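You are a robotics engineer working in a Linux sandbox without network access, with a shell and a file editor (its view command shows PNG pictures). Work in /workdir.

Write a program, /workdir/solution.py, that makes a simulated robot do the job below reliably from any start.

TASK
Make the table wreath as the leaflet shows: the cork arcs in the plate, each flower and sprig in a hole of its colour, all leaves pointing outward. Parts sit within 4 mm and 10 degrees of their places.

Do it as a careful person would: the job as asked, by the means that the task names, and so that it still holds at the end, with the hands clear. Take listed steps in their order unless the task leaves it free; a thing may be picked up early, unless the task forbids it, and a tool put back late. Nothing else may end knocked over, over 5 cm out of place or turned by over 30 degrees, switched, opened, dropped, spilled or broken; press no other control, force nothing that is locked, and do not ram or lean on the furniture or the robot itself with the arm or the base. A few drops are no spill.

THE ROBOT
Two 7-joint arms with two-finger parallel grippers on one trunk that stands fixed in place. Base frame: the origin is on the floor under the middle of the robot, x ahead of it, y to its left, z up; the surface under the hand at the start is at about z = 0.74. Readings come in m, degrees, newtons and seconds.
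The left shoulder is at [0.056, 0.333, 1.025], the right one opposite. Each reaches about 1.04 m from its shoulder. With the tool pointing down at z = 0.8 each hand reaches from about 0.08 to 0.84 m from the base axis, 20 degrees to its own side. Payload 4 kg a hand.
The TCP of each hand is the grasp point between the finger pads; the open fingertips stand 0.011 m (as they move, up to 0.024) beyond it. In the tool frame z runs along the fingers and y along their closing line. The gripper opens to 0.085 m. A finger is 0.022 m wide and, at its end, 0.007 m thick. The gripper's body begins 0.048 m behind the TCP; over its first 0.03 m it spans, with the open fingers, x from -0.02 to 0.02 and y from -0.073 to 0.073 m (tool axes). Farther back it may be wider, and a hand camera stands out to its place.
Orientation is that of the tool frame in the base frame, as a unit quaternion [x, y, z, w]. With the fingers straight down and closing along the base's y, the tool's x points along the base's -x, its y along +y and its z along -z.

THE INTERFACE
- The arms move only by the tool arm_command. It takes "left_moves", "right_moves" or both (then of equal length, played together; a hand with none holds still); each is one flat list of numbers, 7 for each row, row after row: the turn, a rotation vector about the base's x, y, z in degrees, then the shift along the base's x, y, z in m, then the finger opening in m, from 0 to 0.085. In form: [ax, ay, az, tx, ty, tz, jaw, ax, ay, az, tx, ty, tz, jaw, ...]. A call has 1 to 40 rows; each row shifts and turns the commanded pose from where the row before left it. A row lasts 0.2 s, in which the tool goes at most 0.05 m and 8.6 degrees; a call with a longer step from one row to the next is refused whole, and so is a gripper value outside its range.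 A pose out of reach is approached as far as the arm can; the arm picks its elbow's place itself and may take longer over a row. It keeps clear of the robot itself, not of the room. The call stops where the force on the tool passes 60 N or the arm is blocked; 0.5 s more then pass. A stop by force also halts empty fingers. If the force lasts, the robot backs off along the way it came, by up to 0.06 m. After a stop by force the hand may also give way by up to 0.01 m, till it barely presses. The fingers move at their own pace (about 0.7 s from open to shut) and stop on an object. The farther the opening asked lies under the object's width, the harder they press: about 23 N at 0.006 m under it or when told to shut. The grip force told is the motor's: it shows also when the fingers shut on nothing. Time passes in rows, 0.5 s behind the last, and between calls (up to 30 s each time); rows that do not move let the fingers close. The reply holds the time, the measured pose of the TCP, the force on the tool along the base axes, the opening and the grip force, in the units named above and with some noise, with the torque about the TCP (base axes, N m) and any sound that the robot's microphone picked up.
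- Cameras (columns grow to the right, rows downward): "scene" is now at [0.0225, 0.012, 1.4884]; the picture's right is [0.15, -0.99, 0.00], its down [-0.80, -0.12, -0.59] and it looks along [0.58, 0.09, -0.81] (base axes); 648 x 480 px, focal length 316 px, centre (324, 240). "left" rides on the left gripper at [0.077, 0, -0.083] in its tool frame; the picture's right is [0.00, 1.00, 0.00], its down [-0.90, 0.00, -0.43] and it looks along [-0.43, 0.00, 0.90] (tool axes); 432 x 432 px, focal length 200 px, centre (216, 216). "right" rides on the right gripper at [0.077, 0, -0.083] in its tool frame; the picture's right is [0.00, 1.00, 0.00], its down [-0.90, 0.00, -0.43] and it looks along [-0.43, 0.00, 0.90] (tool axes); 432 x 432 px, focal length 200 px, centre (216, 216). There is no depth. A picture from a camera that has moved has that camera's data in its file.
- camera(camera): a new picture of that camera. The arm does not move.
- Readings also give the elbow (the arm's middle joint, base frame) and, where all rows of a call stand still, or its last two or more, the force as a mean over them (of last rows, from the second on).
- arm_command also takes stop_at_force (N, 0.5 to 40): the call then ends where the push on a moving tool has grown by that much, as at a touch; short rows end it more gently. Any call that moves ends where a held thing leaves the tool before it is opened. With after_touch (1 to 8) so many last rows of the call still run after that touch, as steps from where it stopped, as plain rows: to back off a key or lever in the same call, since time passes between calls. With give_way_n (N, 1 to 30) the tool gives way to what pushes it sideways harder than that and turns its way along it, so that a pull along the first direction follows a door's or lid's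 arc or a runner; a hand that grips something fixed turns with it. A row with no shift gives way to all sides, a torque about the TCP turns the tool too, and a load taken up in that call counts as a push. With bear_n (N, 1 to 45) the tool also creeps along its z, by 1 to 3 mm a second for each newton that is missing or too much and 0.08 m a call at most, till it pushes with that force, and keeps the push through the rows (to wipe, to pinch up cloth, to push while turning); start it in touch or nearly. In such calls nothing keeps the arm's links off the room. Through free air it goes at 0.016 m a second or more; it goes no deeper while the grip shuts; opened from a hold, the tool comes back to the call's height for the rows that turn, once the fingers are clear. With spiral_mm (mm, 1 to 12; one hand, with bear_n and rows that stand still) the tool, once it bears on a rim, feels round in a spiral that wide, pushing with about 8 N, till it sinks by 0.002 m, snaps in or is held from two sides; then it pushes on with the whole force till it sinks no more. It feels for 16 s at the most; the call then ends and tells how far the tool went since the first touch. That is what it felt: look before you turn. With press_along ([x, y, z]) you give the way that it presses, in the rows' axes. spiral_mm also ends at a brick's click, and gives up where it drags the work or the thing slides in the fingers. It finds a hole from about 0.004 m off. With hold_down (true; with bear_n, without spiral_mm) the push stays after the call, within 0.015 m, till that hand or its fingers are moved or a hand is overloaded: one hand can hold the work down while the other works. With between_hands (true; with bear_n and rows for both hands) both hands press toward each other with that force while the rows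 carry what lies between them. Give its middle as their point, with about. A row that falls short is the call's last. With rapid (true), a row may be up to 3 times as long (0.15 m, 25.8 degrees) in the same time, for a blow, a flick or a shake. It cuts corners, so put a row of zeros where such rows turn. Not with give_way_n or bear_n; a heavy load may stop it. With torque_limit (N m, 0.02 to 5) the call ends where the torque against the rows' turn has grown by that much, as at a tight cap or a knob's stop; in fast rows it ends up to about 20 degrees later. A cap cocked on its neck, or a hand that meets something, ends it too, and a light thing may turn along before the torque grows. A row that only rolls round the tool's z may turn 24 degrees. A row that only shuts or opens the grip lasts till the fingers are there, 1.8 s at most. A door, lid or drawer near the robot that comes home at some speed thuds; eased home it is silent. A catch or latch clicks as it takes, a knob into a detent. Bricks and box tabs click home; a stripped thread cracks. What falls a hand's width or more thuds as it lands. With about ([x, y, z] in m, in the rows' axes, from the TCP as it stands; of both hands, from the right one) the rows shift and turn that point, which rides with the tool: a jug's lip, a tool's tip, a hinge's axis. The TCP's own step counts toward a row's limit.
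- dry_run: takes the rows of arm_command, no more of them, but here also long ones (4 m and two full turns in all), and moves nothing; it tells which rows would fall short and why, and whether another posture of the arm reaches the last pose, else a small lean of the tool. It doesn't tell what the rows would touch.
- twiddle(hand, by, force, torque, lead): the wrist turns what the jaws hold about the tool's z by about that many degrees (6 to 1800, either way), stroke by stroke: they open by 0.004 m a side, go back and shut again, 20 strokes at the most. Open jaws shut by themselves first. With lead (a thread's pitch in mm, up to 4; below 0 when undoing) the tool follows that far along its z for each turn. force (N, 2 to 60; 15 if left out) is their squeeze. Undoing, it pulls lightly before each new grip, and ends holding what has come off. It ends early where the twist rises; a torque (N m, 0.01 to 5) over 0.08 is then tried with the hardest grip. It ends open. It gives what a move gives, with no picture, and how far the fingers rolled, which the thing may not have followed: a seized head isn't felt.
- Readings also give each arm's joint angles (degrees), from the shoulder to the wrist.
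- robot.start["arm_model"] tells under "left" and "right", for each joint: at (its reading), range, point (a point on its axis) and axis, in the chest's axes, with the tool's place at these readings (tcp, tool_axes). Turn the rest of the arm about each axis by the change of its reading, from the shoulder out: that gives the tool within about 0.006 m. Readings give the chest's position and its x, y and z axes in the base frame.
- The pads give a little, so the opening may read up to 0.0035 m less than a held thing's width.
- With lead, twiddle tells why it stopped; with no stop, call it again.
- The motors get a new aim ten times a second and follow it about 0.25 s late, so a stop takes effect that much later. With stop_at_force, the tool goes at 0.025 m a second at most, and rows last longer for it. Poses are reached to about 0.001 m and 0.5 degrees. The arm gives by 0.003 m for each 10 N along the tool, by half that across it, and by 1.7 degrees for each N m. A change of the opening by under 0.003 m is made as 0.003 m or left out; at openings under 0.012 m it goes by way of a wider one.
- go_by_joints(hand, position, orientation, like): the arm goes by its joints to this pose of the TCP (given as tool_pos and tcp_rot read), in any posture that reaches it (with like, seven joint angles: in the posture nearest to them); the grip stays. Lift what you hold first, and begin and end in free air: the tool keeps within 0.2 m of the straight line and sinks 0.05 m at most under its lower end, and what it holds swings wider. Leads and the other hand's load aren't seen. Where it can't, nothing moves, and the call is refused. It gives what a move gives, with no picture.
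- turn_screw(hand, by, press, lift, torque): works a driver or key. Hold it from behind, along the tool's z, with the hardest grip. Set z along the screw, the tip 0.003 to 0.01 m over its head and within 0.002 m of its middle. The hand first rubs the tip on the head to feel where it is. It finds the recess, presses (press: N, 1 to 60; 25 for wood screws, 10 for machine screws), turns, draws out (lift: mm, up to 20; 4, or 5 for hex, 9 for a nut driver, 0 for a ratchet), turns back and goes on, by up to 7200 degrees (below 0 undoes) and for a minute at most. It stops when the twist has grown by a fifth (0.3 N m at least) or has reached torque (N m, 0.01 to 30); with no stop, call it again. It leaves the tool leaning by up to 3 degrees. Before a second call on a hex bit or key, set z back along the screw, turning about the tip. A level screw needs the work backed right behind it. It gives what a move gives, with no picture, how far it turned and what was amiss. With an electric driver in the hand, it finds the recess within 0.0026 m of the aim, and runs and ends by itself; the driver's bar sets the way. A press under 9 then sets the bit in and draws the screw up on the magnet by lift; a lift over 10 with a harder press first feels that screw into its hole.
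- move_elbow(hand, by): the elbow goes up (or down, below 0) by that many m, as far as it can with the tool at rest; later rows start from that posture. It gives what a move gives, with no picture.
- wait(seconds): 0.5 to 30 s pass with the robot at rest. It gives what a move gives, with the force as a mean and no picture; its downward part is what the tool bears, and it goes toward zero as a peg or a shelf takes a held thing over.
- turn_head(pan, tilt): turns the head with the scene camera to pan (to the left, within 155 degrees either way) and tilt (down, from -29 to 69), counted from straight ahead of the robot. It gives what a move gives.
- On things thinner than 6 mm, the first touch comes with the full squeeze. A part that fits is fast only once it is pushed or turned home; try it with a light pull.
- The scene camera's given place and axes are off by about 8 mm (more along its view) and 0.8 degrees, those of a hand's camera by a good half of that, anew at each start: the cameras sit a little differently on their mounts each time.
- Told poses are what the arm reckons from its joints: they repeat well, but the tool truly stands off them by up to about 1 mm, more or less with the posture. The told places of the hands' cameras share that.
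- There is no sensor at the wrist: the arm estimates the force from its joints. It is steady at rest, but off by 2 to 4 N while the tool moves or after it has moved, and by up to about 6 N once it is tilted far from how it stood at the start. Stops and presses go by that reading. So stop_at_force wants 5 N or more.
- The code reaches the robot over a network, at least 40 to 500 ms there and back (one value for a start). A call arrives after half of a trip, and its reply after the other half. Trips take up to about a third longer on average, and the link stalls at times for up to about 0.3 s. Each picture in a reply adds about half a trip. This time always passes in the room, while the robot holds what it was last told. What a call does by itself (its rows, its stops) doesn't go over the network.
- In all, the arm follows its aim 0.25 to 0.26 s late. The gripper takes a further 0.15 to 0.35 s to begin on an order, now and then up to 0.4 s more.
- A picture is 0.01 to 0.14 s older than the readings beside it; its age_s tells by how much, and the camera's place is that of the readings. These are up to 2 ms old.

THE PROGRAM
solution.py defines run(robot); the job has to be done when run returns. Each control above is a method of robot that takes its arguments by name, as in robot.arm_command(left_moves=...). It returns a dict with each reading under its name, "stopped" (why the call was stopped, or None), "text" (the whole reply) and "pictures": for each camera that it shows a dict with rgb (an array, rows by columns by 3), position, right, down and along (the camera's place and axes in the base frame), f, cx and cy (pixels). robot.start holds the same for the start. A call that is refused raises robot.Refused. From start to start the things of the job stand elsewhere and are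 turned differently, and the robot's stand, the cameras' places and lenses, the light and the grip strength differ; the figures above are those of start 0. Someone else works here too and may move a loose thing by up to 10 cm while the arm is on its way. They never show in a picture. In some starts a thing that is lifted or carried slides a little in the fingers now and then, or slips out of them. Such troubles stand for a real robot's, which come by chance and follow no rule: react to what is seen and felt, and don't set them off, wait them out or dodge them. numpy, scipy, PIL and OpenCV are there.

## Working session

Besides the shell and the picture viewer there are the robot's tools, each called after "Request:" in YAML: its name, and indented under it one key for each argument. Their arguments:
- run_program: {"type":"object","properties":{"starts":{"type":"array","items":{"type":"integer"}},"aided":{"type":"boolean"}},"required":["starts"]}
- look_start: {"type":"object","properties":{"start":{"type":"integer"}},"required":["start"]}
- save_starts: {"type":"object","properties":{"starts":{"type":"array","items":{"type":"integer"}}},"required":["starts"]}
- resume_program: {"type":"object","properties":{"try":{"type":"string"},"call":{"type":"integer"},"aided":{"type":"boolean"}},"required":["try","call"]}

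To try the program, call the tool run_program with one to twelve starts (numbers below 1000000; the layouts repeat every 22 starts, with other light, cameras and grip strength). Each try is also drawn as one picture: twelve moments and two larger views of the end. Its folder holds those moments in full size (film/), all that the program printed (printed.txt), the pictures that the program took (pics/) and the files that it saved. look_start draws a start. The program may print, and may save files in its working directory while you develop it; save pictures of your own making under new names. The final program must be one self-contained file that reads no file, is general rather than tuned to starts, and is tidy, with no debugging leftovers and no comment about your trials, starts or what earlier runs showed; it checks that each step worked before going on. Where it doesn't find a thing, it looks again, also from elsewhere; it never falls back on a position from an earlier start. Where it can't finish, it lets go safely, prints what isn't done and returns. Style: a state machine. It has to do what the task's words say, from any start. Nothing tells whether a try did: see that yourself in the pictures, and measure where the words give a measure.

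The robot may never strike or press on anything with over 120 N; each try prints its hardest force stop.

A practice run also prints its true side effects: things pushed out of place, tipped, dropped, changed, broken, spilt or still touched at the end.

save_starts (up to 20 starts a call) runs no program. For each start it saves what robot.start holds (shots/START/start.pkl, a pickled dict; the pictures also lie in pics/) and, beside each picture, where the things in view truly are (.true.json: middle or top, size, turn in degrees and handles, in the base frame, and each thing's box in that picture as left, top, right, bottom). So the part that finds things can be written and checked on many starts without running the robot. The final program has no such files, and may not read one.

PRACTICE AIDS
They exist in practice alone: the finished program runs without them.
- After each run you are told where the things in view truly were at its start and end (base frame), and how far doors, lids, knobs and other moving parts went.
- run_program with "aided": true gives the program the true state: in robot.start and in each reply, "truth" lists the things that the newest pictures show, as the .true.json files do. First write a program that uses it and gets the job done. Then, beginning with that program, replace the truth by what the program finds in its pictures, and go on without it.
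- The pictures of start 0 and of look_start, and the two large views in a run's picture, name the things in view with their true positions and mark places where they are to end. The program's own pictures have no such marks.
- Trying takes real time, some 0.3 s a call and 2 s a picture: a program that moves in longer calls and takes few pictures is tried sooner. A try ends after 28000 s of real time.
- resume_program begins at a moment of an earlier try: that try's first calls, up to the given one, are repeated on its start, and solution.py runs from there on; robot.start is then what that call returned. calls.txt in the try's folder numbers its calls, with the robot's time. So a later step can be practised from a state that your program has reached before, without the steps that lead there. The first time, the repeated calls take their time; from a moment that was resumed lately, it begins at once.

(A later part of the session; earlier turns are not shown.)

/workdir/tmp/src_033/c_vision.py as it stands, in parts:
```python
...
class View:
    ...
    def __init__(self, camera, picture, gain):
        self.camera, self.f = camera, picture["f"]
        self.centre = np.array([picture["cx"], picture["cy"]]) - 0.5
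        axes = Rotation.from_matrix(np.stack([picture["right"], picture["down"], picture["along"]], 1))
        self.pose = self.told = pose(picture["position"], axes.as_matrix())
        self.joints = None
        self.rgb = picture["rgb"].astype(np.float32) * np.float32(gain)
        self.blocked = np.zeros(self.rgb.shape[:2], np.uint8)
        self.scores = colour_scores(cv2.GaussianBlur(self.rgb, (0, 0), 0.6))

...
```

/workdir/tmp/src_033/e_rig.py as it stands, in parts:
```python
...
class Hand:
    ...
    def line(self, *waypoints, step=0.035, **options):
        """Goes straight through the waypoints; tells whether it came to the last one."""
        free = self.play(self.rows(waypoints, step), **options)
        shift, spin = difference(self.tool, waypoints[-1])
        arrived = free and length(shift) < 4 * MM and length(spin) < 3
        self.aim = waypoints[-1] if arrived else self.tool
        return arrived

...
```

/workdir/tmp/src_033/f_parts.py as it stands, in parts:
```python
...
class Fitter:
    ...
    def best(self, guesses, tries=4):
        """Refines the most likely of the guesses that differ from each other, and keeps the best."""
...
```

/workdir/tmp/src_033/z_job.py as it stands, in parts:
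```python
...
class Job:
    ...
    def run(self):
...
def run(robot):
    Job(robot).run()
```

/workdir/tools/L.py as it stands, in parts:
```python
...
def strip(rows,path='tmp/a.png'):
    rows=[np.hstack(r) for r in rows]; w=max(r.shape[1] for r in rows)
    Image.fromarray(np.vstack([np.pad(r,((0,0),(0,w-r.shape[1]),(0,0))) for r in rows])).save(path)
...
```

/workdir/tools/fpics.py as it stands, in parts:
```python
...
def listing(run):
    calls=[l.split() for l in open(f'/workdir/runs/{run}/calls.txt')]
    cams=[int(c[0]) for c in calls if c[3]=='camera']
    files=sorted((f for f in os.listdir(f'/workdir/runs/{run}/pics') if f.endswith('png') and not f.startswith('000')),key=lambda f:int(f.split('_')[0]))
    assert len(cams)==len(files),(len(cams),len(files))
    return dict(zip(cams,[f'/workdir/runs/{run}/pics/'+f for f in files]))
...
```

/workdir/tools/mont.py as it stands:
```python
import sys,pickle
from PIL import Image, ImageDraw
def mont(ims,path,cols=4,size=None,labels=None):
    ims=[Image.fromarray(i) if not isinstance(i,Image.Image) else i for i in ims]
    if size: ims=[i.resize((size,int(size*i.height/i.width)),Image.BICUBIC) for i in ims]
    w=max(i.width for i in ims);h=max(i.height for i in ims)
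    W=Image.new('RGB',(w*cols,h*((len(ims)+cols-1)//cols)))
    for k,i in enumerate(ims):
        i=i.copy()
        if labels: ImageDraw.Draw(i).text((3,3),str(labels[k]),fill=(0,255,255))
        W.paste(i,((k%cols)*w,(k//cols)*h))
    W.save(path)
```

```bash
cd /workdir && sed -n 32,175p runs/035_start126/calls.txt | awk '{printf "%s %s %s | ", $1,$2,substr($4,1,5)} NR%10==0{print ""}'; cat src/g_travel.py
```

```text
32 67.7 camer | 33 100.1 go_by | 34 100.3 camer | 35 105.7 go_by | 36 105.8 camer | 37 111.3 go_by | 38 111.5 camer | 39 114.1 arm_c | 40 122.0 go_by | 41 122.1 camer | 
42 123.3 arm_c | 43 125.6 arm_c | 44 126.4 arm_c | 45 128.8 arm_c | 46 130.7 arm_c | 47 133.7 go_by | 48 133.8 camer | 49 135.5 arm_c | 50 137.8 arm_c | 51 138.7 arm_c | 
52 141.3 arm_c | 53 142.8 arm_c | 54 144.3 arm_c | 55 146.1 arm_c | 56 146.3 camer | 57 151.7 go_by | 58 155.4 go_by | 59 155.6 camer | 60 161.0 go_by | 61 161.3 camer | 
62 167.2 go_by | 63 167.4 camer | 64 170.0 arm_c | 65 181.0 go_by | 66 181.1 camer | 67 182.3 arm_c | 68 184.6 arm_c | 69 185.5 arm_c | 70 187.4 arm_c | 71 189.2 arm_c | 
72 191.5 go_by | 73 191.7 camer | 74 193.2 arm_c | 75 195.5 arm_c | 76 196.4 arm_c | 77 199.0 arm_c | 78 200.5 arm_c | 79 202.0 arm_c | 80 203.8 arm_c | 81 204.0 camer | 
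82 209.4 go_by | 83 211.7 go_by | 84 215.2 go_by | 85 215.3 camer | 86 220.8 go_by | 87 221.0 camer | 88 226.9 go_by | 89 227.0 camer | 90 230.1 arm_c | 91 235.2 go_by | 
92 235.4 camer | 93 236.6 arm_c | 94 238.9 arm_c | 95 239.7 arm_c | 96 241.6 arm_c | 97 243.5 arm_c | 98 247.7 go_by | 99 247.9 camer | 100 249.4 arm_c | 101 251.7 arm_c | 
102 252.6 arm_c | 103 253.4 arm_c | 104 254.3 arm_c | 105 255.2 arm_c | 106 257.8 arm_c | 107 259.9 arm_c | 108 261.4 arm_c | 109 263.2 arm_c | 110 263.4 camer | 111 269.1 go_by | 
112 269.3 camer | 113 277.4 go_by | 114 277.6 camer | 115 284.4 go_by | 116 284.5 camer | 117 287.6 arm_c | 118 298.2 go_by | 119 298.3 camer | 120 299.5 arm_c | 121 301.6 arm_c | 
122 302.6 arm_c | 123 304.9 arm_c | 124 306.8 arm_c | 125 309.9 go_by | 126 314.0 go_by | 127 314.1 camer | 128 317.6 go_by | 129 317.7 camer | 130 320.8 go_by | 131 323.5 go_by | 
132 323.6 camer | 133 329.6 go_by | 134 329.8 camer | 135 335.9 go_by | 136 336.1 camer | 137 339.4 go_by | 138 342.2 go_by | 139 345.2 go_by | 140 345.4 camer | 141 348.6 go_by | 
142 348.8 camer | 143 352.2 go_by | 144 355.1 go_by | 145 355.3 camer | 146 361.2 go_by | 147 361.3 camer | 148 372.1 go_by | 149 372.3 camer | 150 375.6 go_by | 151 378.4 go_by | 
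152 381.3 go_by | 153 381.5 camer | 154 383.2 arm_c | 155 385.4 arm_c | 156 386.3 arm_c | 157 389.2 arm_c | 158 390.9 arm_c | 159 392.4 arm_c | 160 394.6 arm_c | 161 394.8 camer | 
162 398.3 go_by | 163 401.8 go_by | 164 404.9 go_by | 165 405.1 camer | 166 409.5 go_by | 167 409.6 camer | 168 414.8 go_by | 169 415.0 camer | 170 418.9 go_by | 171 419.1 camer | 
172 425.5 go_by | 173 430.4 go_by | 174 430.6 camer | 175 433.7 go_by | 
# ---------------------------------------------------------------- moving about over the table

FLIGHT = 0.078  # the height over the table above which nothing on it stands, bar the leaflet


def camera_pose(target, distance, azimuth, elevation, lift=10.0):
    """The tool pose whose camera sees the target from there, `lift` degrees above the picture's middle."""
    ray = heading(azimuth) * np.cos(np.radians(elevation)) - Z * np.sin(np.radians(elevation))
    right = heading(azimuth + 90.0)
    axes = turn(right, -lift) @ np.stack([right, np.cross(ray, right), ray], 1)
    return pose(target - distance * ray, axes) @ inverse(CAMERA_MOUNT)


class Pilot:
    """Takes the hands from place to place, clear of the things on the table, the leaflet and each other."""

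    def __init__(self, bench):
        self.bench = bench
        self.resting = set()

    def hazards(self, hand):
        other = hand.other
        return np.concatenate([self.bench.leaflet, moved_balls(other.tool, np.concatenate(
            [box_edges(other.boxes), other.load]))])

    @staticmethod
    def room(hand, T, hazards):
        """How much room a hand on its way has to spare at the pose T."""
        spare = min(hand.height(T) - FLIGHT, clearance(T, hand.boxes, hazards, 0.05) - 0.012)
        if len(hand.load):
            load = moved_balls(T, hand.load)
            gaps = cKDTree(hazards[:, :3]).query(load[:, :3])[0] - load[:, 3]
            spare = min(spare, gaps.min() - 0.025)
        return spare

    def travel(self, hand, q, detours=3):
        self.resting.discard(hand.name)
        hazards = self.hazards(hand)
        way = np.linspace(hand.joints, q, 17)
        tools = hand.arm.forward(way)[0]
        spare = np.array([self.room(hand, T, hazards) for T in tools])
        worst, places = spare.argmin(), tools[:, :3, 3]
        if spare[worst] > min(0, spare[0], spare[-1]) - 4 * MM:
            # On a way that bulges or sags far, the arm would pick another one of its own: such a way goes in legs.
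            bulge = length(places - np.linspace(places[0], places[-1], len(places))).max()
            sag = places[[0, -1], 2].min() - places[:, 2].min()
            legs = int(np.ceil(np.sqrt(max(bulge / 0.11, sag / 0.025, 1))))
            for posture in np.linspace(way[0], q, legs + 1)[1:]:
                hand.swing(posture)
            return
        ways_out = unit([Z, Z - X, Z + hand.side * Y, hand.side * Y, -X])
        aside = np.array([shifted(tools[worst], far * out) for far in (0.04, 0.08, 0.13, 0.2) for out in ways_out])
        for T, via, strain in zip(aside, *hand.arm.refine(aside, np.tile(way[worst], (len(aside), 1)), relax=False)):
            if detours and np.isfinite(strain) and self.room(hand, T, hazards) > 0.02:
                self.travel(hand, via, detours - 1)
                return self.travel(hand, q, detours - 1)
        raise Setback(f"no clear way for the {hand.name} hand")

    def options(self, hand, targets, costs):
        """The targets that the hand can go to, cheapest first, as (number, posture)."""
        q, strain = hand.arm.solve(targets)
        total = strain + np.abs(q - hand.joints).max(1) / 120 + costs
        hazards = self.hazards(hand)
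        return ((k, q[k]) for k in np.argsort(total)
                if np.isfinite(total[k]) and self.room(hand, targets[k], hazards) >= 0)

    def go(self, hand, targets, costs=0.0):
        """Goes to the easiest of the targets and tells which one that was."""
        for k, q in itertools.islice(self.options(hand, np.array(targets), costs), 4):
            try:
                self.travel(hand, q)
                return k
            except Setback as setback:
                print("trying another way:", setback)
        raise Setback(f"the {hand.name} hand can't get there")

    def rise(self, hand, back=0.0):
        """Draws a hand back along its fingers, and then straight up till it and its load are over all things."""
        T = hand.tool @ pose(-back * Z)
        if back or hand.height(T) < FLIGHT:
            hand.line(T, shifted(T, max(FLIGHT + 4 * MM - hand.height(T), 0) * Z), step=0.02)

    def rest(self, hand):
        """Takes a hand out of the way, to its own side."""
        if hand.name not in self.resting:
            places = [pose((0.34, hand.side * 0.5, 1.0), turn(Z, yaw) @ DOWN) for yaw in range(0, 360, 30)]
            try:
                self.go(hand, places)
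            except Setback:
                hand.line(shifted(hand.tool, 0.07 * (Z + hand.side * Y)))
                self.go(hand, places)
            self.resting.add(hand.name)

    def aim_camera(self, hand, target, distance, elevation, azimuth_cost, lift=10.0):
        """Turns the hand's camera on the target, and tells the azimuth that it looks along."""
        if hand.jaw < OPEN and not len(hand.load):
            hand.grip(OPEN)
        choices = [(azimuth, elevation + more, distance * farther,
                    azimuth_cost(azimuth) + abs(more) / 8 + 6 * (farther - 1))
                   for azimuth in range(-180, 180, 20) for more in (0, -14, 14) for farther in (1, 1.25)]
        targets = [camera_pose(target, far, azimuth, high, lift) for azimuth, high, far, _ in choices]
        k = self.go(hand, targets, np.array([choice[3] for choice in choices]))
        return choices[k][0]

    def look(self, hand):
        view = hand.rig.look(hand.name)
        view.blank(self.bench.leaflet)
        return view

    def look_along(self, hand, target, distance, elevation, azimuth):
        self.aim_camera(hand, target, distance, elevation, lambda a: abs(wrap(a - azimuth)) / 12, lift=14.0)
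        return hand.rig.look(hand.name)

    def look_round(self, hand, target, distance, elevation, count=2):
        """Views of the target from sides that lie well apart."""
        views, taken = [], []
        for _ in range(count):
            taken.append(self.aim_camera(hand, target, distance, elevation,
                                         lambda a: sum(max(0, 95 - abs(wrap(a - b))) / 6 for b in taken)))
            views.append(self.look(hand))
        return views
```

```bash
cd /workdir && python3 tools/fpics.py 035_start126 400 48 73 99 119 127 140 153 161; cat tools/lg.sh; cat tools/L.py | head -70; for r in runs/03[234]_*; do echo $r $(grep -c 'seat_arc:' $r/printed.txt) $(grep -h 'gripped arc' $r/log.txt $r/printed.txt 2>/dev/null | wc -l); done 2>/dev/null | head -30
```

```text
#!/bin/bash
# lg.sh RUN [from call] [to call]
grep -v '  fit ' /workdir/runs/$1/log.txt | sed 's/stopped in row.*tool got/STOP/; s/np.float64//g; s/array//g' | awk -v a=${2:-0} -v b=${3:-99999} '{n=substr($1,2)+0; if(substr($1,1,1)!="[" || (n>=a && n<=b)) print}' | cut -c1-${W:-220}
import glob,sys,pickle,numpy as np
sys.path.insert(0,'/workdir/tools')
for _f in sorted(glob.glob('/workdir/src/[a-z]_*.py')):
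    exec(compile(open(_f).read(),_f,'exec'),globals())
from mont import mont
exec(open('/workdir/exp/state.py').read())
def _state(job,state): print(state.__name__)
np.set_printoptions(precision=4,suppress=True,linewidth=170)
def start(s): return pickle.load(open(f'/workdir/shots/{s}/start.pkl','rb'))
def log(run): return pickle.load(open(glob.glob(f'/workdir/runs/{run}*/log.pkl')[0],'rb'))
class FakeRobot:
    def __init__(s,S): s.start=S
def replay(rig,entry):
    tag,cam,o,rd=entry[:4]; rig.readings=rd; return rig.view_of(cam,o['pictures'][cam])
from PIL import Image
class Calls(list): pass
def calls(run):
    """list indexed by call number; .refused[n] = refusals that came before call n+1"""
    d=glob.glob(f'/workdir/runs/{run}')[0]; out=Calls(); out.refused={}
    import os
    base=int(open(d+'/resumed.txt').read().split()[1]) if os.path.exists(d+'/resumed.txt') else 0
    out+=[('none',{},{})]*base
    with open(d+'/calls.pkl','rb') as f:
        while True:
            try: e=pickle.load(f)
            except (EOFError,pickle.UnpicklingError): break
            if isinstance(e[2],dict) or run in ('012_start0',): out.append(e)
            else: out.refused.setdefault(len(out)-1,[]).append(e)
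    pics=sorted(glob.glob(d+'/pics/*.png'),key=lambda p:int(os.path.basename(p).split('_')[0]))
    for c in ('scene','left','right'):
        if not base and c in out[0][2].get('pictures',{}): out[0][2]['pictures'][c]['rgb']=np.array(Image.open(f'{d}/pics/000_{c}.png').convert('RGB'))
    want=[p for n,kw,o in out[base+1:] if isinstance(o,dict) for p in o.get('pictures',{}).values()]
    for p,f in zip(want,pics[len(pics)-len(want):]): p['file']=f
    return out
def loadpic(p):
    if 'rgb' not in p: p['rgb']=np.array(Image.open(p['file']).convert('RGB'))
    return p
def views_of(C,rig,upto=10**9,first=0):
    out=[]
    for i,(n,kw,o) in enumerate(C[:upto]):
        if not isinstance(o,dict): continue
        if 'left_tool_pos' in o: rig.readings=o
        if n=='camera' and i>=first: v=rig.view_of(kw['camera'],loadpic(o['pictures'][kw['camera']])); v.n=i; v.truth=o.get('truth'); out.append(v)
    return out
def truth_of(C):
    T={}
    for n,kw,o in C:
        if isinstance(o,dict):
            for t in o.get('truth') or []: T[(t['name'],tuple(t['centre']))]=t
    return list(T.values())
import os
if os.path.exists('/workdir/tmp/a.png'): os.remove('/workdir/tmp/a.png')
def masks(view,near,half=0.05,size=130):
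    c,d=view.project(near); r=half*view.f/d; k=size/2/r; M=np.array([[k,0,size/2-k*c[0]],[0,k,size/2-k*c[1]]])
    im=cv2.warpAffine(view.rgb.clip(0,255).astype(np.uint8),M,(size,size),flags=cv2.INTER_CUBIC); o=im//3
    o[cv2.warpAffine(view.blocked,M,(size,size))>0]=(0,0,90)
    for n,col in (('white',(220,220,255)),('pink',(255,0,128)),('yellow',(255,255,0)),('green',(0,255,0))): o[cv2.warpAffine(view.scores[n],M,(size,size))>0]=col
    return [im,o]
class Stop(BaseException): pass
class Replay:
    class Refused(Exception): pass
    def __init__(s,C,upto,hook=None): s.C=C; s.start=C[0][2]; s.n=0; s.upto=upto; s.hook=hook
    def __getattr__(s,name):
        def call(**kw):
            if s.hook: s.hook(s.n)
            pend=s.C.refused.get(s.n)
            if pend and pend[0][0]==name: raise s.Refused(pend.pop(0)[2])
            s.n+=1
            if s.n>s.upto: raise Stop()
            n,k,o=s.C[s.n]
runs/032_start44 0 0
runs/033_start66 0 4
runs/033_start68 0 4
runs/033_start71 0 4
runs/033_start74 0 4
runs/033_start77 0 4
runs/033_start83 0 4
runs/034_start67 0 4
runs/034_start69 0 4
runs/034_start70 0 4
runs/034_start72 0 4
runs/034_start73 0 4
runs/034_start75 0 4
```

View /workdir/tmp/a.png

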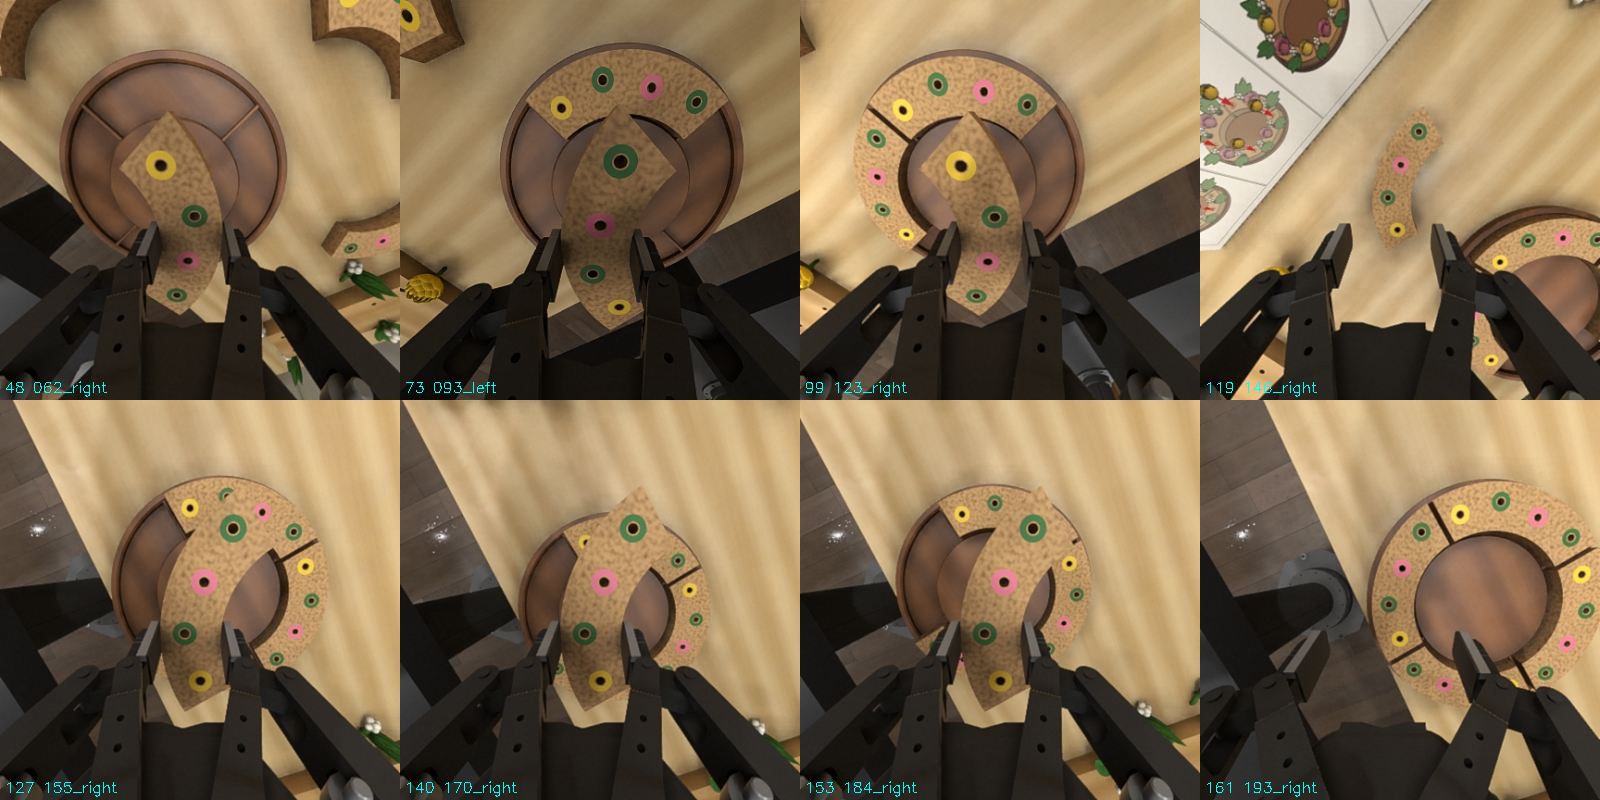

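```bash
cd /workdir && cat > tools/fscore.py <<'E'
"""fscore.py: scores typed-in end truths (mm, degrees) of tmp/truths.txt: run | plate | arcs | roses | buttercups | sprigs"""
import sys, numpy as np
sys.path.insert(0,'/workdir/tools')
wrap=lambda d,p=360:(d+p/2)%p-p/2
def load():
    out={}
    for l in open('/workdir/tmp/truths.txt'):
        if l.strip():
            r,*g=l.split('|'); out[r.strip()]=[np.array([[float(x) for x in it.split()] for it in s.split(',')]) for s in g]
    return out
if __name__=='__main__':
  for r,(pl,arcs,roses,buts,sprigs) in load().items():
    if sys.argv[1:] and not any(r.startswith(a) for a in sys.argv[1:]): continue
    c,yaw=pl[0,:2],pl[0,2]
    def off(p,rad,ang,per):
        d=p[:,:2]-c; rr=np.hypot(*d.T); a=np.degrees(np.arctan2(d[:,1],d[:,0]))-yaw
        return np.hypot(rr-rad,np.radians(wrap(a-ang,per))*rr)
    print(r,'arc mm',off(arcs,85.3,45,90).max().round(1),'deg',np.abs(wrap(arcs[:,2]-yaw-45,90)).max(),
          '| rose',len(roses),off(roses,94,33.75,90).max().round(1),'| buttercup',len(buts),off(buts,94,78.75,90).max().round(1),
          '| sprig twist',np.abs(wrap(sprigs[:,2]-yaw-11.25,45)).round(1))
E
cat > tmp/truths.txt <<'E'
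035_start120 | 584 76 -87 | 642 139 -42, 648 18 -132, 521 132 48, 529 11 138 | 641 -1, 660 132, 510 18, 528 150 | 678 62, 572 -18, 491 88, 598 168 | 523 -32 -118, 691 12 -31, 466 43 -163
035_start122 | 445 19 -94 | 381 -38 131, 509 75 -49, 388 83 41, 500 -45 -139 | 363 -28, 526 65, 397 100, 491 -62 | 353 43, 420 -73, 535 -6, 470 110 | 520 117 54, 567 36 10, 370 -80 -126
035_start123 | 560 15 -96 | 508 82 39, 627 69 -51, 615 -50 -141, 495 -38 129 | 645 59, 517 99, 478 -28, 605 -67 | 472 43, 533 -75, 589 105, 651 -12 | 656 -63 -40, 684 25 2, 467 94 140
035_start124 | 516 -36 2 | 576 26 -44, 455 22 47, 459 -99 137, 580 -95 -133 | 441 -92, 572 -113, 463 40, 594 18 | 534 57, 425 -21, 502 -130, 611 -52 | 489 84 104, 397 -66 -164, 546 -157 -77
035_start125 | 458 -18 -89 | 395 41 47, 517 43 -44, 400 -81 137, 519 -76 -133 | 381 -74, 512 -94, 535 36, 402 59 | 443 -112, 364 -2, 474 75, 550 -34 | 338 -48 -164, 524 86 57, 393 -123 -122
035_start126 | 477 -77 -81 | 526 -9 -36, 407 -28 54, 546 -128 -126, 426 -147 144 | 545 -14, 412 -9, 407 -142, 541 -147 | 479 16, 382 -75, 472 -172, 571 -82 | 528 34 63, 361 -121 -158, 521 -193 -68
E
python3 tools/fscore.py; cat runs/035_start126/pics/155_right.json
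cat > tools/ftop.py <<'E'
"""ftop.py PREFIX : the wreath of each run from above (last pictures, rectified), with the outward lines and +-10 degrees"""
import sys, json, cv2, numpy as np
sys.path.insert(0,'/workdir/tools')
from fpics import listing
from fscore import load
S=520; k=S/0.36; ims=[]
for run,(pl,*_) in load().items():
    if not any(run.startswith(a) for a in sys.argv[1:]): continue
    c,yaw=pl[0,:2]/1000,pl[0,2]; M=listing(run); best=None
    u,v=np.meshgrid(np.arange(S)-S/2,np.arange(S)-S/2); P=np.stack([c[0]-v/k,c[1]-u/k,0*u+0.781],-1)
    for n in sorted(M)[-6:]:
        j=json.load(open(M[n][:-3]+'json')); d=P-np.array(j['position']); z=d@j['along']
        px=(j['cx']+j['f']*(d@j['right'])/z).astype(np.float32); py=(j['cy']+j['f']*(d@j['down'])/z).astype(np.float32)
        w=cv2.remap(cv2.imread(M[n]),px,py,cv2.INTER_CUBIC); r=np.hypot(u,v)/k
        sc=(w.max(2)[(r>0.13)&(r<0.16)]>45).mean()-3*np.hypot(*(np.array(j['position'])[:2]-c))/10
        if best is None or sc>best[0]: best=(sc,w)
    w=best[1]; pt=lambda p:(int(S/2-p[1]*k),int(S/2-p[0]*k)); h=lambda a:np.array([np.cos(np.radians(a)),np.sin(np.radians(a))])
    for a in yaw+11.25+45*np.arange(8):
        for t,col in ((0,(255,255,255)),(-10,(255,0,0)),(10,(255,0,0))): cv2.line(w,pt(0.098*h(a)+0.06*h(a+t)),pt(0.098*h(a)+0.078*h(a+t)),col,1,cv2.LINE_AA)
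    cv2.putText(w,run,(4,16),0,0.5,(255,255,0),1); ims.append(w)
ims+=[np.zeros_like(ims[0])]*(-len(ims)%3)
cv2.imwrite('/workdir/tmp/a.png',np.vstack([np.hstack(ims[i:i+3]) for i in range(0,len(ims),3)]))
E
python3 tools/ftop.py 035
```

```text
035_start120 arc mm 2.6 deg 0.0 | rose 4 2.2 | buttercup 4 1.8 | sprig twist [2.8 0.2 2.8]
035_start122 arc mm 1.1 deg 0.0 | rose 4 1.5 | buttercup 4 1.5 | sprig twist [1.8 2.8 1.8]
035_start123 arc mm 1.8 deg 0.0 | rose 4 1.8 | buttercup 4 1.8 | sprig twist [0.2 3.2 0.2]
035_start124 arc mm 1.9 deg 1.0 | rose 4 2.0 | buttercup 4 2.9 | sprig twist [0.8 2.8 0.2]
035_start125 arc mm 2.1 deg 1.0 | rose 4 2.4 | buttercup 4 2.3 | sprig twist [3.8 0.2 0.8]
035_start126 arc mm 1.5 deg 0.0 | rose 4 1.6 | buttercup 4 2.0 | sprig twist [2.2 1.8 1.8]
{"position": [0.4631, -0.0377, 0.9616], "right": [0.9264, -0.3764, 0.0015], "down": [-0.3703, -0.9106, 0.1834], "along": [-0.0676, -0.1704, -0.9831], "f": 199.6, "cx": 216.0, "cy": 216.0, "age_s": 0.049}
```

View /workdir/tmp/a.png

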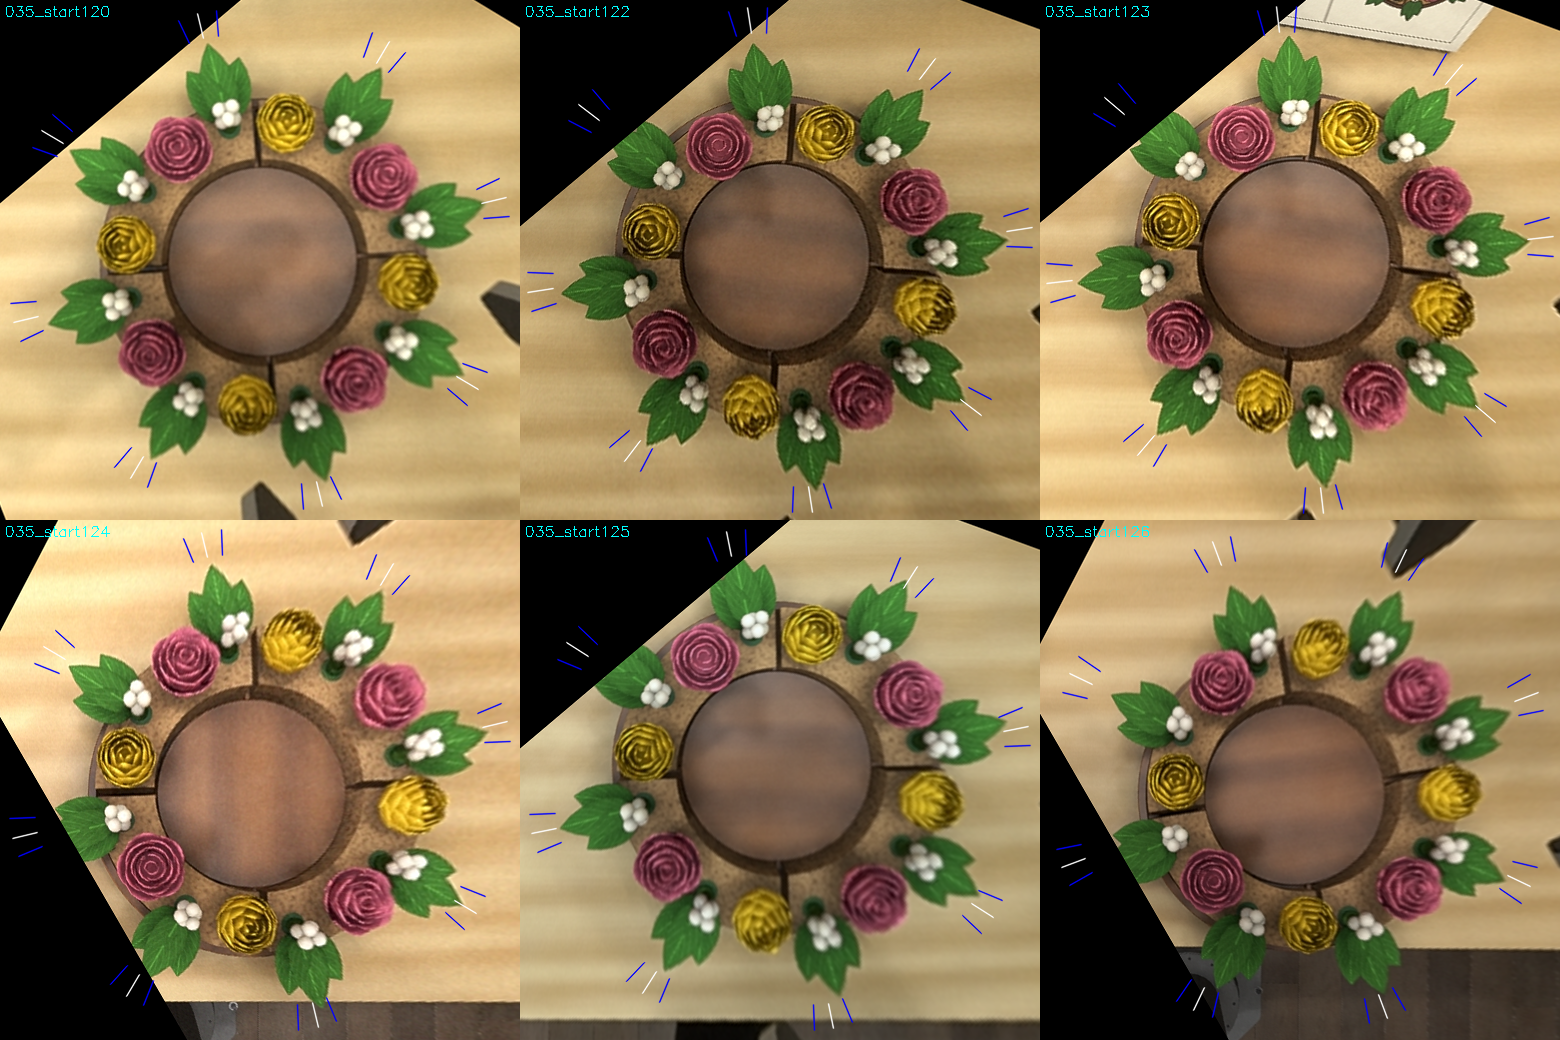

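Request:
run_program:
  starts: [128,129,130,131,132,137]
  aided: false

```text
start 128: the program ran to its end; ended at 2147 s after 840 calls; force stops 0; side effects: none; picture: runs/036_start128/film.png
truly, at the start (base frame, m): wreath plate middle [0.471, -0.027, 0.748], turned -179.0 degrees; cork arc middle [0.399, 0.173, 0.752], turned -1.0 degrees; cork arc middle [0.65, 0.16, 0.752], turned -1.0 degrees; cork arc middle [0.436, -0.212, 0.752], turned -175.0 degrees; cork arc middle [0.627, -0.212, 0.752], turned -176.0 degrees; paper rose middle [0.342, 0.376, 0.765], turned 4.0 degrees; paper buttercup middle [0.754, 0.272, 0.765], turned -21.0 degrees; paper buttercup middle [0.507, 0.395, 0.765], turned 58.0 degrees; paper rose middle [0.427, 0.45, 0.765], turned -64.0 degrees; paper buttercup middle [0.714, 0.388, 0.765], turned 63.0 degrees; paper rose middle [0.594, 0.427, 0.765], turned 26.0 degrees; paper rose middle [0.626, 0.247, 0.765], turned 69.0 degrees; paper buttercup middle [0.347, 0.246, 0.765], turned 97.0 degrees; leaf sprig middle [0.764, -0.336, 0.761], turned 73.0 degrees; leaf sprig middle [0.372, -0.301, 0.761], turned 114.0 degrees; leaf sprig middle [0.487, -0.327, 0.768], turned 91.0 degrees
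truly, at the end (base frame, m): wreath plate middle [0.471, -0.027, 0.748], turned -179.0 degrees; cork arc middle [0.531, 0.034, 0.76], turned -44.0 degrees; cork arc middle [0.411, 0.033, 0.76], turned 46.0 degrees; cork arc middle [0.533, -0.085, 0.76], turned -134.0 degrees; cork arc middle [0.412, -0.088, 0.76], turned 136.0 degrees; paper rose middle [0.418, 0.051, 0.778], turned -139.0 degrees; paper buttercup middle [0.49, 0.066, 0.778], turned -45.0 degrees; paper buttercup middle [0.38, -0.009, 0.778], turned 28.0 degrees; paper rose middle [0.526, -0.103, 0.778], turned 138.0 degrees; paper buttercup middle [0.455, -0.12, 0.778], turned 24.0 degrees; paper rose middle [0.395, -0.08, 0.778], turned -38.0 degrees; paper rose middle [0.55, 0.026, 0.778], turned 100.0 degrees; paper buttercup middle [0.565, -0.043, 0.778], turned 82.0 degrees; leaf sprig middle [0.368, 0.04, 0.775], turned 149.0 degrees; leaf sprig middle [0.446, 0.095, 0.775], turned 101.0 degrees; leaf sprig middle [0.499, -0.147, 0.775], turned -76.0 degrees
fetch_part: the fingers did not get round the stem
The wreath is made.

start 129: the program ran to its end; ended at 2304 s after 861 calls; force stops 0; side effects: none; picture: runs/036_start129/film.png
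truly, at the start (base frame, m): wreath plate middle [0.475, 0.125, 0.748], turned -90.0 degrees; cork arc middle [0.418, 0.333, 0.752], turned 155.0 degrees; cork arc middle [0.654, 0.24, 0.752], turned -87.0 degrees; cork arc middle [0.377, -0.066, 0.752], turned 180.0 degrees; cork arc middle [0.579, -0.073, 0.752], turned -175.0 degrees; paper rose middle [0.726, 0.475, 0.765], turned -7.0 degrees; paper buttercup middle [0.584, 0.589, 0.765], turned 163.0 degrees; paper buttercup middle [0.278, 0.411, 0.765], turned 111.0 degrees; paper rose middle [0.282, 0.239, 0.765], turned -136.0 degrees; paper buttercup middle [0.709, 0.415, 0.765], turned 102.0 degrees; paper rose middle [0.321, 0.574, 0.765], turned 167.0 degrees; paper rose middle [0.694, 0.573, 0.765], turned 133.0 degrees; paper buttercup middle [0.479, 0.603, 0.765], turned -32.0 degrees; leaf sprig middle [0.3, 0.014, 0.761], turned 35.0 degrees; leaf sprig middle [0.34, -0.347, 0.761], turned -12.0 degrees; leaf sprig middle [0.432, -0.176, 0.768], turned 90.0 degrees
truly, at the end (base frame, m): wreath plate middle [0.475, 0.125, 0.748], turned -90.0 degrees; cork arc middle [0.416, 0.064, 0.76], turned 135.0 degrees; cork arc middle [0.537, 0.185, 0.76], turned -46.0 degrees; cork arc middle [0.416, 0.185, 0.76], turned 45.0 degrees; cork arc middle [0.536, 0.065, 0.76], turned -135.0 degrees; paper rose middle [0.555, 0.177, 0.778], turned -83.0 degrees; paper buttercup middle [0.458, 0.032, 0.778], turned 134.0 degrees; paper buttercup middle [0.496, 0.217, 0.778], turned 104.0 degrees; paper rose middle [0.529, 0.048, 0.778], turned 141.0 degrees; paper buttercup middle [0.569, 0.107, 0.778], turned -25.0 degrees; paper rose middle [0.424, 0.203, 0.778], turned 124.0 degrees; paper rose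 middle [0.398, 0.072, 0.778], turned 132.0 degrees; paper buttercup middle [0.384, 0.143, 0.778], turned -88.0 degrees; leaf sprig middle [0.501, 0.005, 0.775], turned -78.0 degrees; leaf sprig middle [0.355, 0.099, 0.775], turned -166.0 degrees; leaf sprig middle [0.545, 0.227, 0.775], turned 56.0 degrees
trying another way: no clear way for the right hand
The wreath is made.

start 130: the program ran to its end; ended at 2381 s after 926 calls; force stops 0; side effects: none; picture: runs/036_start130/film.png
truly, at the start (base frame, m): wreath plate middle [0.487, 0.034, 0.748], turned 176.0 degrees; cork arc middle [0.471, 0.225, 0.752], turned 3.0 degrees; cork arc middle [0.665, 0.22, 0.752], turned 0.0 degrees; cork arc middle [0.467, -0.164, 0.752], turned -173.0 degrees; cork arc middle [0.654, -0.158, 0.752], turned 170.0 degrees; paper rose middle [0.462, 0.485, 0.765], turned 159.0 degrees; paper buttercup middle [0.625, 0.464, 0.765], turned -17.0 degrees; paper buttercup middle [0.53, 0.489, 0.765], turned -67.0 degrees; paper rose middle [0.384, 0.402, 0.765], turned -55.0 degrees; paper buttercup middle [0.472, 0.282, 0.757], turned 7.0 degrees; paper rose middle [0.608, 0.334, 0.771], turned -90.0 degrees; paper rose middle [0.669, 0.005, 0.765], turned -48.0 degrees; paper buttercup middle [0.685, 0.299, 0.765], turned 139.0 degrees; leaf sprig middle [0.458, -0.413, 0.761], turned -171.0 degrees; leaf sprig middle [0.398, -0.327, 0.759], turned 170.0 degrees; leaf sprig middle [0.532, -0.276, 0.768], turned 90.0 degrees
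truly, at the end (base frame, m): wreath plate middle [0.487, 0.034, 0.748], turned 176.0 degrees; cork arc middle [0.432, 0.098, 0.76], turned 41.0 degrees; cork arc middle [0.552, 0.089, 0.76], turned -49.0 degrees; cork arc middle [0.543, -0.031, 0.76], turned -139.0 degrees; cork arc middle [0.424, -0.022, 0.76], turned 131.0 degrees; paper rose middle [0.534, -0.048, 0.778], turned -6.0 degrees; paper buttercup middle [0.397, 0.058, 0.778], turned -48.0 degrees; paper buttercup middle [0.578, 0.008, 0.778], turned 180.0 degrees; paper rose middle [0.406, -0.012, 0.778], turned -89.0 degrees; paper buttercup middle [0.463, -0.057, 0.778], turned 58.0 degrees; paper rose middle [0.441, 0.115, 0.778], turned 144.0 degrees; paper rose middle [0.57, 0.08, 0.778], turned -36.0 degrees; paper buttercup middle [0.512, 0.124, 0.778], turned -91.0 degrees; leaf sprig middle [0.366, 0.017, 0.775], turned -169.0 degrees; leaf sprig middle [0.472, 0.156, 0.775], turned 98.0 degrees; leaf sprig middle [0.413, -0.063, 0.775], turned -127.0 degrees
trying another way: the right arm found no way
inspect: the thing has left the fingers
trying another way: no clear way for the left hand
trying another way: no clear way for the left hand
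trying another way: no clear way for the right hand
The wreath is made.

start 131: the program ran to its end; ended at 2573 s after 1074 calls; force stops 0; side effects: none; picture: runs/036_start131/film.png
truly, at the start (base frame, m): wreath plate middle [0.544, -0.027, 0.748], turned -98.0 degrees; cork arc middle [0.471, 0.17, 0.752], turned 0.0 degrees; cork arc middle [0.651, 0.163, 0.752], turned -3.0 degrees; cork arc middle [0.475, -0.22, 0.752], turned -180.0 degrees; cork arc middle [0.684, -0.22, 0.752], turned -178.0 degrees; paper rose middle [0.544, 0.424, 0.765], turned 17.0 degrees; paper buttercup middle [0.509, 0.223, 0.763], turned -167.0 degrees; paper buttercup middle [0.668, 0.418, 0.765], turned 148.0 degrees; paper rose middle [0.395, 0.32, 0.765], turned 131.0 degrees; paper buttercup middle [0.609, 0.241, 0.765], turned 62.0 degrees; paper rose middle [0.833, 0.331, 0.765], turned 108.0 degrees; paper rose middle [0.407, 0.432, 0.765], turned -133.0 degrees; paper buttercup middle [0.743, 0.242, 0.765], turned -49.0 degrees; leaf sprig middle [0.387, -0.295, 0.761], turned -100.0 degrees; leaf sprig middle [0.427, -0.494, 0.761], turned -49.0 degrees; leaf sprig middle [0.532, -0.326, 0.768], turned 90.0 degrees
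truly, at the end (base frame, m): wreath plate middle [0.543, -0.027, 0.748], turned -98.0 degrees; cork arc middle [0.61, 0.024, 0.76], turned -53.0 degrees; cork arc middle [0.491, 0.04, 0.76], turned 37.0 degrees; cork arc middle [0.594, -0.095, 0.76], turned -143.0 degrees; cork arc middle [0.475, -0.08, 0.76], turned 127.0 degrees; paper rose middle [0.501, 0.057, 0.778], turned -135.0 degrees; paper buttercup middle [0.631, -0.058, 0.778], turned -178.0 degrees; paper buttercup middle [0.453, 0.003, 0.778], turned 137.0 degrees; paper rose middle [0.627, 0.013, 0.778], turned 71.0 degrees; paper buttercup middle [0.573, 0.061, 0.778], turned 130.0 degrees; paper rose middle [0.458, -0.069, 0.778], turned 35.0 degrees; paper rose middle [0.583, -0.112, 0.778], turned 54.0 degrees; paper buttercup middle [0.512, -0.117, 0.778], turned 97.0 degrees; leaf sprig middle [0.534, 0.095, 0.775], turned 96.0 degrees; leaf sprig middle [0.42, -0.036, 0.775], turned -174.0 degrees; leaf sprig middle [0.55, -0.15, 0.775], turned -87.0 degrees
fetch_part: the thing has left the fingers
inspect: the held sprig does not show clearly
trying another way: the left arm found no way
inspect: the thing has left the fingers
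trying another way: the right arm found no way
inspect: the thing has left the fingers
The wreath is made.

start 132: the program ran to its end; ended at 2015 s after 930 calls; force stops 0; side effects: none; picture: runs/036_start132/film.png
truly, at the start (base frame, m): wreath plate middle [0.475, 0.125, 0.748], turned -90.0 degrees; cork arc middle [0.352, 0.307, 0.752], turned 3.0 degrees; cork arc middle [0.534, 0.328, 0.752], turned 5.0 degrees; cork arc middle [0.367, -0.073, 0.752], turned -1.0 degrees; cork arc middle [0.572, -0.075, 0.752], turned 174.0 degrees; paper rose middle [0.35, 0.57, 0.765], turned -159.0 degrees; paper buttercup middle [0.294, 0.186, 0.765], turned -125.0 degrees; paper buttercup middle [0.666, 0.192, 0.765], turned -14.0 degrees; paper rose middle [0.624, 0.588, 0.765], turned 127.0 degrees; paper buttercup middle [0.673, 0.422, 0.765], turned -81.0 degrees; paper rose middle [0.448, 0.566, 0.765], turned 152.0 degrees; paper rose middle [0.748, 0.498, 0.765], turned -18.0 degrees; paper buttercup middle [0.402, 0.362, 0.758], turned 173.0 degrees; leaf sprig middle [0.307, -0.179, 0.762], turned 43.0 degrees; leaf sprig middle [0.308, 0.058, 0.761], turned 62.0 degrees; leaf sprig middle [0.43, -0.171, 0.768], turned 90.0 degrees
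truly, at the end (base frame, m): wreath plate middle [0.475, 0.125, 0.748], turned -90.0 degrees; cork arc middle [0.414, 0.186, 0.76], turned 45.0 degrees; cork arc middle [0.536, 0.186, 0.76], turned -45.0 degrees; cork arc middle [0.415, 0.063, 0.76], turned 136.0 degrees; cork arc middle [0.536, 0.065, 0.76], turned -135.0 degrees; paper rose middle [0.422, 0.204, 0.778], turned 26.0 degrees; paper buttercup middle [0.382, 0.144, 0.778], turned -165.0 degrees; paper buttercup middle [0.494, 0.218, 0.778], turned 63.0 degrees; paper rose middle [0.527, 0.048, 0.778], turned 51.0 degrees; paper buttercup middle [0.568, 0.107, 0.778], turned -88.0 degrees; paper rose middle [0.554, 0.178, 0.778], turned 125.0 degrees; paper rose middle [0.397, 0.071, 0.778], turned -76.0 degrees; paper buttercup middle [0.457, 0.032, 0.778], turned -149.0 degrees; leaf sprig middle [0.5, 0.005, 0.775], turned -76.0 degrees; leaf sprig middle [0.449, 0.246, 0.775], turned 103.0 degrees; leaf sprig middle [0.596, 0.15, 0.775], turned 12.0 degrees
fetch_arc: the fingers did not get round the arc
trying another way: no clear way for the right hand
The wreath is made.

start 137: the program ran to its end; ended at 1976 s after 894 calls; force stops 0; side effects: none; picture: runs/036_start137/film.png
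truly, at the start (base frame, m): wreath plate middle [0.416, 0.132, 0.748], turned -90.0 degrees; cork arc middle [0.228, 0.133, 0.752], turned 91.0 degrees; cork arc middle [0.525, 0.309, 0.752], turned -1.0 degrees; cork arc middle [0.321, -0.074, 0.752], turned -169.0 degrees; cork arc middle [0.546, -0.061, 0.752], turned 177.0 degrees; paper rose middle [0.247, 0.504, 0.765], turned -177.0 degrees; paper buttercup middle [0.383, 0.506, 0.771], turned 114.0 degrees; paper buttercup middle [0.601, 0.448, 0.765], turned -157.0 degrees; paper rose middle [0.39, 0.334, 0.765], turned 29.0 degrees; paper buttercup middle [0.253, 0.578, 0.765], turned 164.0 degrees; paper rose middle [0.297, 0.353, 0.765], turned -160.0 degrees; paper rose middle [0.596, 0.556, 0.765], turned 1.0 degrees; paper buttercup middle [0.441, 0.581, 0.765], turned 88.0 degrees; leaf sprig middle [0.272, -0.15, 0.762], turned 14.0 degrees; leaf sprig middle [0.382, -0.295, 0.761], turned 74.0 degrees; leaf sprig middle [0.238, -0.274, 0.761], turned 91.0 degrees
truly, at the end (base frame, m): wreath plate middle [0.416, 0.132, 0.748], turned -90.0 degrees; cork arc middle [0.356, 0.071, 0.76], turned 136.0 degrees; cork arc middle [0.475, 0.192, 0.76], turned -45.0 degrees; cork arc middle [0.476, 0.071, 0.76], turned -135.0 degrees; cork arc middle [0.354, 0.191, 0.76], turned 45.0 degrees; paper rose middle [0.337, 0.078, 0.778], turned 126.0 degrees; paper buttercup middle [0.507, 0.114, 0.778], turned -15.0 degrees; paper buttercup middle [0.433, 0.224, 0.778], turned -133.0 degrees; paper rose middle [0.493, 0.184, 0.778], turned -30.0 degrees; paper buttercup middle [0.322, 0.149, 0.778], turned 41.0 degrees; paper rose middle [0.362, 0.209, 0.778], turned -144.0 degrees; paper rose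 middle [0.468, 0.054, 0.778], turned -83.0 degrees; paper buttercup middle [0.398, 0.039, 0.778], turned 39.0 degrees; leaf sprig middle [0.441, 0.011, 0.775], turned -76.0 degrees; leaf sprig middle [0.295, 0.106, 0.775], turned -168.0 degrees; leaf sprig middle [0.518, 0.064, 0.775], turned -32.0 degrees
fetch_arc: the fingers did not get round the arc
The wreath is made.
```

```bash
cd /workdir && cat >> tmp/truths.txt <<'E'
036_start128 | 471 -27 -179 | 531 34 -44, 411 33 46, 533 -85 -134, 412 -88 136 | 418 51, 526 -103, 395 -80, 550 26 | 490 66, 380 -9, 455 -120, 565 -43 | 368 40 149, 446 95 101, 499 -147 -76
036_start129 | 475 125 -90 | 416 64 135, 537 185 -46, 416 185 45, 536 65 -135 | 555 177, 529 48, 424 203, 398 72 | 458 32, 496 217, 569 107, 384 143 | 501 5 -78, 355 99 -166, 545 227 56
036_start130 | 487 34 176 | 432 98 41, 552 89 -49, 543 -31 -139, 424 -22 131 | 534 -48, 406 -12, 441 115, 570 80 | 397 58, 578 8, 463 -57, 512 124 | 366 17 -169, 472 156 98, 413 -63 -127
036_start131 | 543 -27 -98 | 610 24 -53, 491 40 37, 594 -95 -143, 475 -80 127 | 501 57, 627 13, 458 -69, 583 -112 | 631 -58, 453 3, 573 61, 512 -117 | 534 95 96, 420 -36 -174, 550 -150 -87
036_start132 | 475 125 -90 | 414 186 45, 536 186 -45, 415 63 136, 536 65 -135 | 422 204, 527 48, 554 178, 397 71 | 382 144, 494 218, 568 107, 457 32 | 500 5 -76, 449 246 103, 596 150 12
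036_start137 | 416 132 -90 | 356 71 136, 475 192 -45, 476 71 -135, 354 191 45 | 337 78, 493 184, 362 209, 468 54 | 507 114, 433 224, 322 149, 398 39 | 441 11 -76, 295 106 -168, 518 64 -32
E
python3 tools/fscore.py 036; python3 tools/ftop.py 036; cp tmp/a.png tmp/b.png
for r in 035_start124 036_start130 036_start131; do echo $r; ls runs/$r/pics | grep scene.png | tr '\n' ' '; echo; awk 'NF>4' runs/$r/calls.txt | head; done; grep -h "left the fingers" runs/0[23]*/printed.txt | sort | uniq -c; grep -l "left the fingers" runs/0[23]*/printed.txt
```

```text
036_start128 arc mm 1.5 deg 0.0 | rose 4 1.9 | buttercup 4 2.3 | sprig twist [1.8 1.2 1.8]
036_start129 arc mm 1.7 deg 1.0 | rose 4 2.1 | buttercup 4 2.7 | sprig twist [0.8 2.8 0.2]
036_start130 arc mm 1.4 deg 0.0 | rose 4 1.5 | buttercup 4 1.3 | sprig twist [3.8 0.8 0.8]
036_start131 arc mm 1.7 deg 0.0 | rose 4 1.3 | buttercup 4 1.6 | sprig twist [2.8 2.8 0.2]
036_start132 arc mm 1.7 deg 1.0 | rose 4 1.8 | buttercup 4 1.0 | sprig twist [2.8 1.8 0.8]
036_start137 arc mm 2.1 deg 1.0 | rose 4 2.1 | buttercup 4 2.3 | sprig twist [2.8 0.8 1.8]
035_start124
000_scene.png 004_scene.png 519_scene.png 
036_start130
000_scene.png 004_scene.png 358_scene.png 
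036_start131
000_scene.png 004_scene.png 1008_scene.png 394_scene.png 927_scene.png 
      1 [104] fetch_arc: the thing has left the fingers | [154] fetch_arc: the thing has left the fingers | [455] fetch_part: the thing has left the fingers | [592] fetch_part: the sprig does not lie as it seemed to | [604] fetch_part: the sprig does not lie as it seemed to | [661] fetch_part: the sprig is not where it was | ...17... | [1134] inspect: the thing has left the fingers | [1302] The wreath is made. real 2477
      1 [223] fetch_part: the thing has left the fingers | [636] HEARD: thud | [645] inspect: the thing has left the fingers | [963] The wreath is made. real 1810
      1 [262] plant: the sprig has slid in the fingers | [348] plant: the sprig has slid in the fingers | [698] inspect: the thing has left the fingers | [966] The wreath is made. real 1781
      1 [47] fetch_arc: the thing has left the fingers | [664] fetch_part: the fingers did not get round the crown | [708] fetch_part: the rose is not where it was | [712] fetch_part: no way to take the rose | [718] fetch_part: no way to take the rose | [724] fetch_part: no way to take the rose | ...22... | [814] fetch_part: no way to take the rose | limit real 1579
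      1 [52] seat_arc: the thing has left the fingers | [133] fetch_arc: the fingers did not get round the arc | [220] fetch_arc: no way to take an arc | [249] seat_arc: the plate is not to be seen | [572] fetch_part: the thing has left the fingers | [621] fetch_part: the thing has left the fingers | ...7... | [621] fetch_part: the thing has left the fingers | [1064] The wreath is made. real 2071
      1 [673] fetch_part: the buttercup is not where it was | [694] inspect: the right hand can't get there | [700] inspect: the right hand can't get there | [752] inspect: the thing has left the fingers | [940] The wreath is made. real 2282
      1 [70] fetch_arc: the fingers did not get round the arc | [215] hand_over: the right arm found no way | [326] HEARD: thud | [328] inspect: the thing has left the fingers | roject(points)[0], outside)
      1 [71] fetch_arc: the fingers did not get round the arc | [217] fetch_part: the thing has left the fingers | [323] plant: the sprig has slid in the fingers | [513] plant: the sprig has slid in the fingers | [723] HEARD: thud | [733] inspect: the thing has left the fingers | ...24... | [1376] fetch_part: no loose buttercup is known | limit real 3058
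      1 [73] fetch_arc: the fingers did not get round the arc | [306] fetch_part: the thing has left the fingers | [542] hand_over: the right arm found no way | [1004] The wreath is made. real 1948
      1 [74] fetch_arc: the thing has left the fingers | [226] fetch_part: the thing has left the fingers | [862] plant: the buttercup has slid in the fingers | [966] The wreath is made. real 1962
      1 [99] fetch_arc: the thing has left the fingers | [171] fetch_arc: the thing has left the fingers | [293] plant: the sprig has slid in the fingers | [360] HEARD: thud | [366] inspect: the thing has left the fingers | [565] plant: the sprig has slid in the fingers | ...10... | [743] inspect: the thing has left the fingers | [1099] The wreath is made. real 2297
      2 fetch_part: the thing has left the fingers
      3 inspect: the thing has left the fingers
runs/027_start22/printed.txt
runs/027_start27/printed.txt
runs/027_start41/printed.txt
runs/027_start43/printed.txt
runs/028_start26/printed.txt
runs/028_start27/printed.txt
runs/028_start32/printed.txt
runs/029_start40/printed.txt
runs/029_start44/printed.txt
runs/029_start49/printed.txt
runs/033_start68/printed.txt
runs/035_start124/printed.txt
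runs/036_start130/printed.txt
runs/036_start131/printed.txt
```

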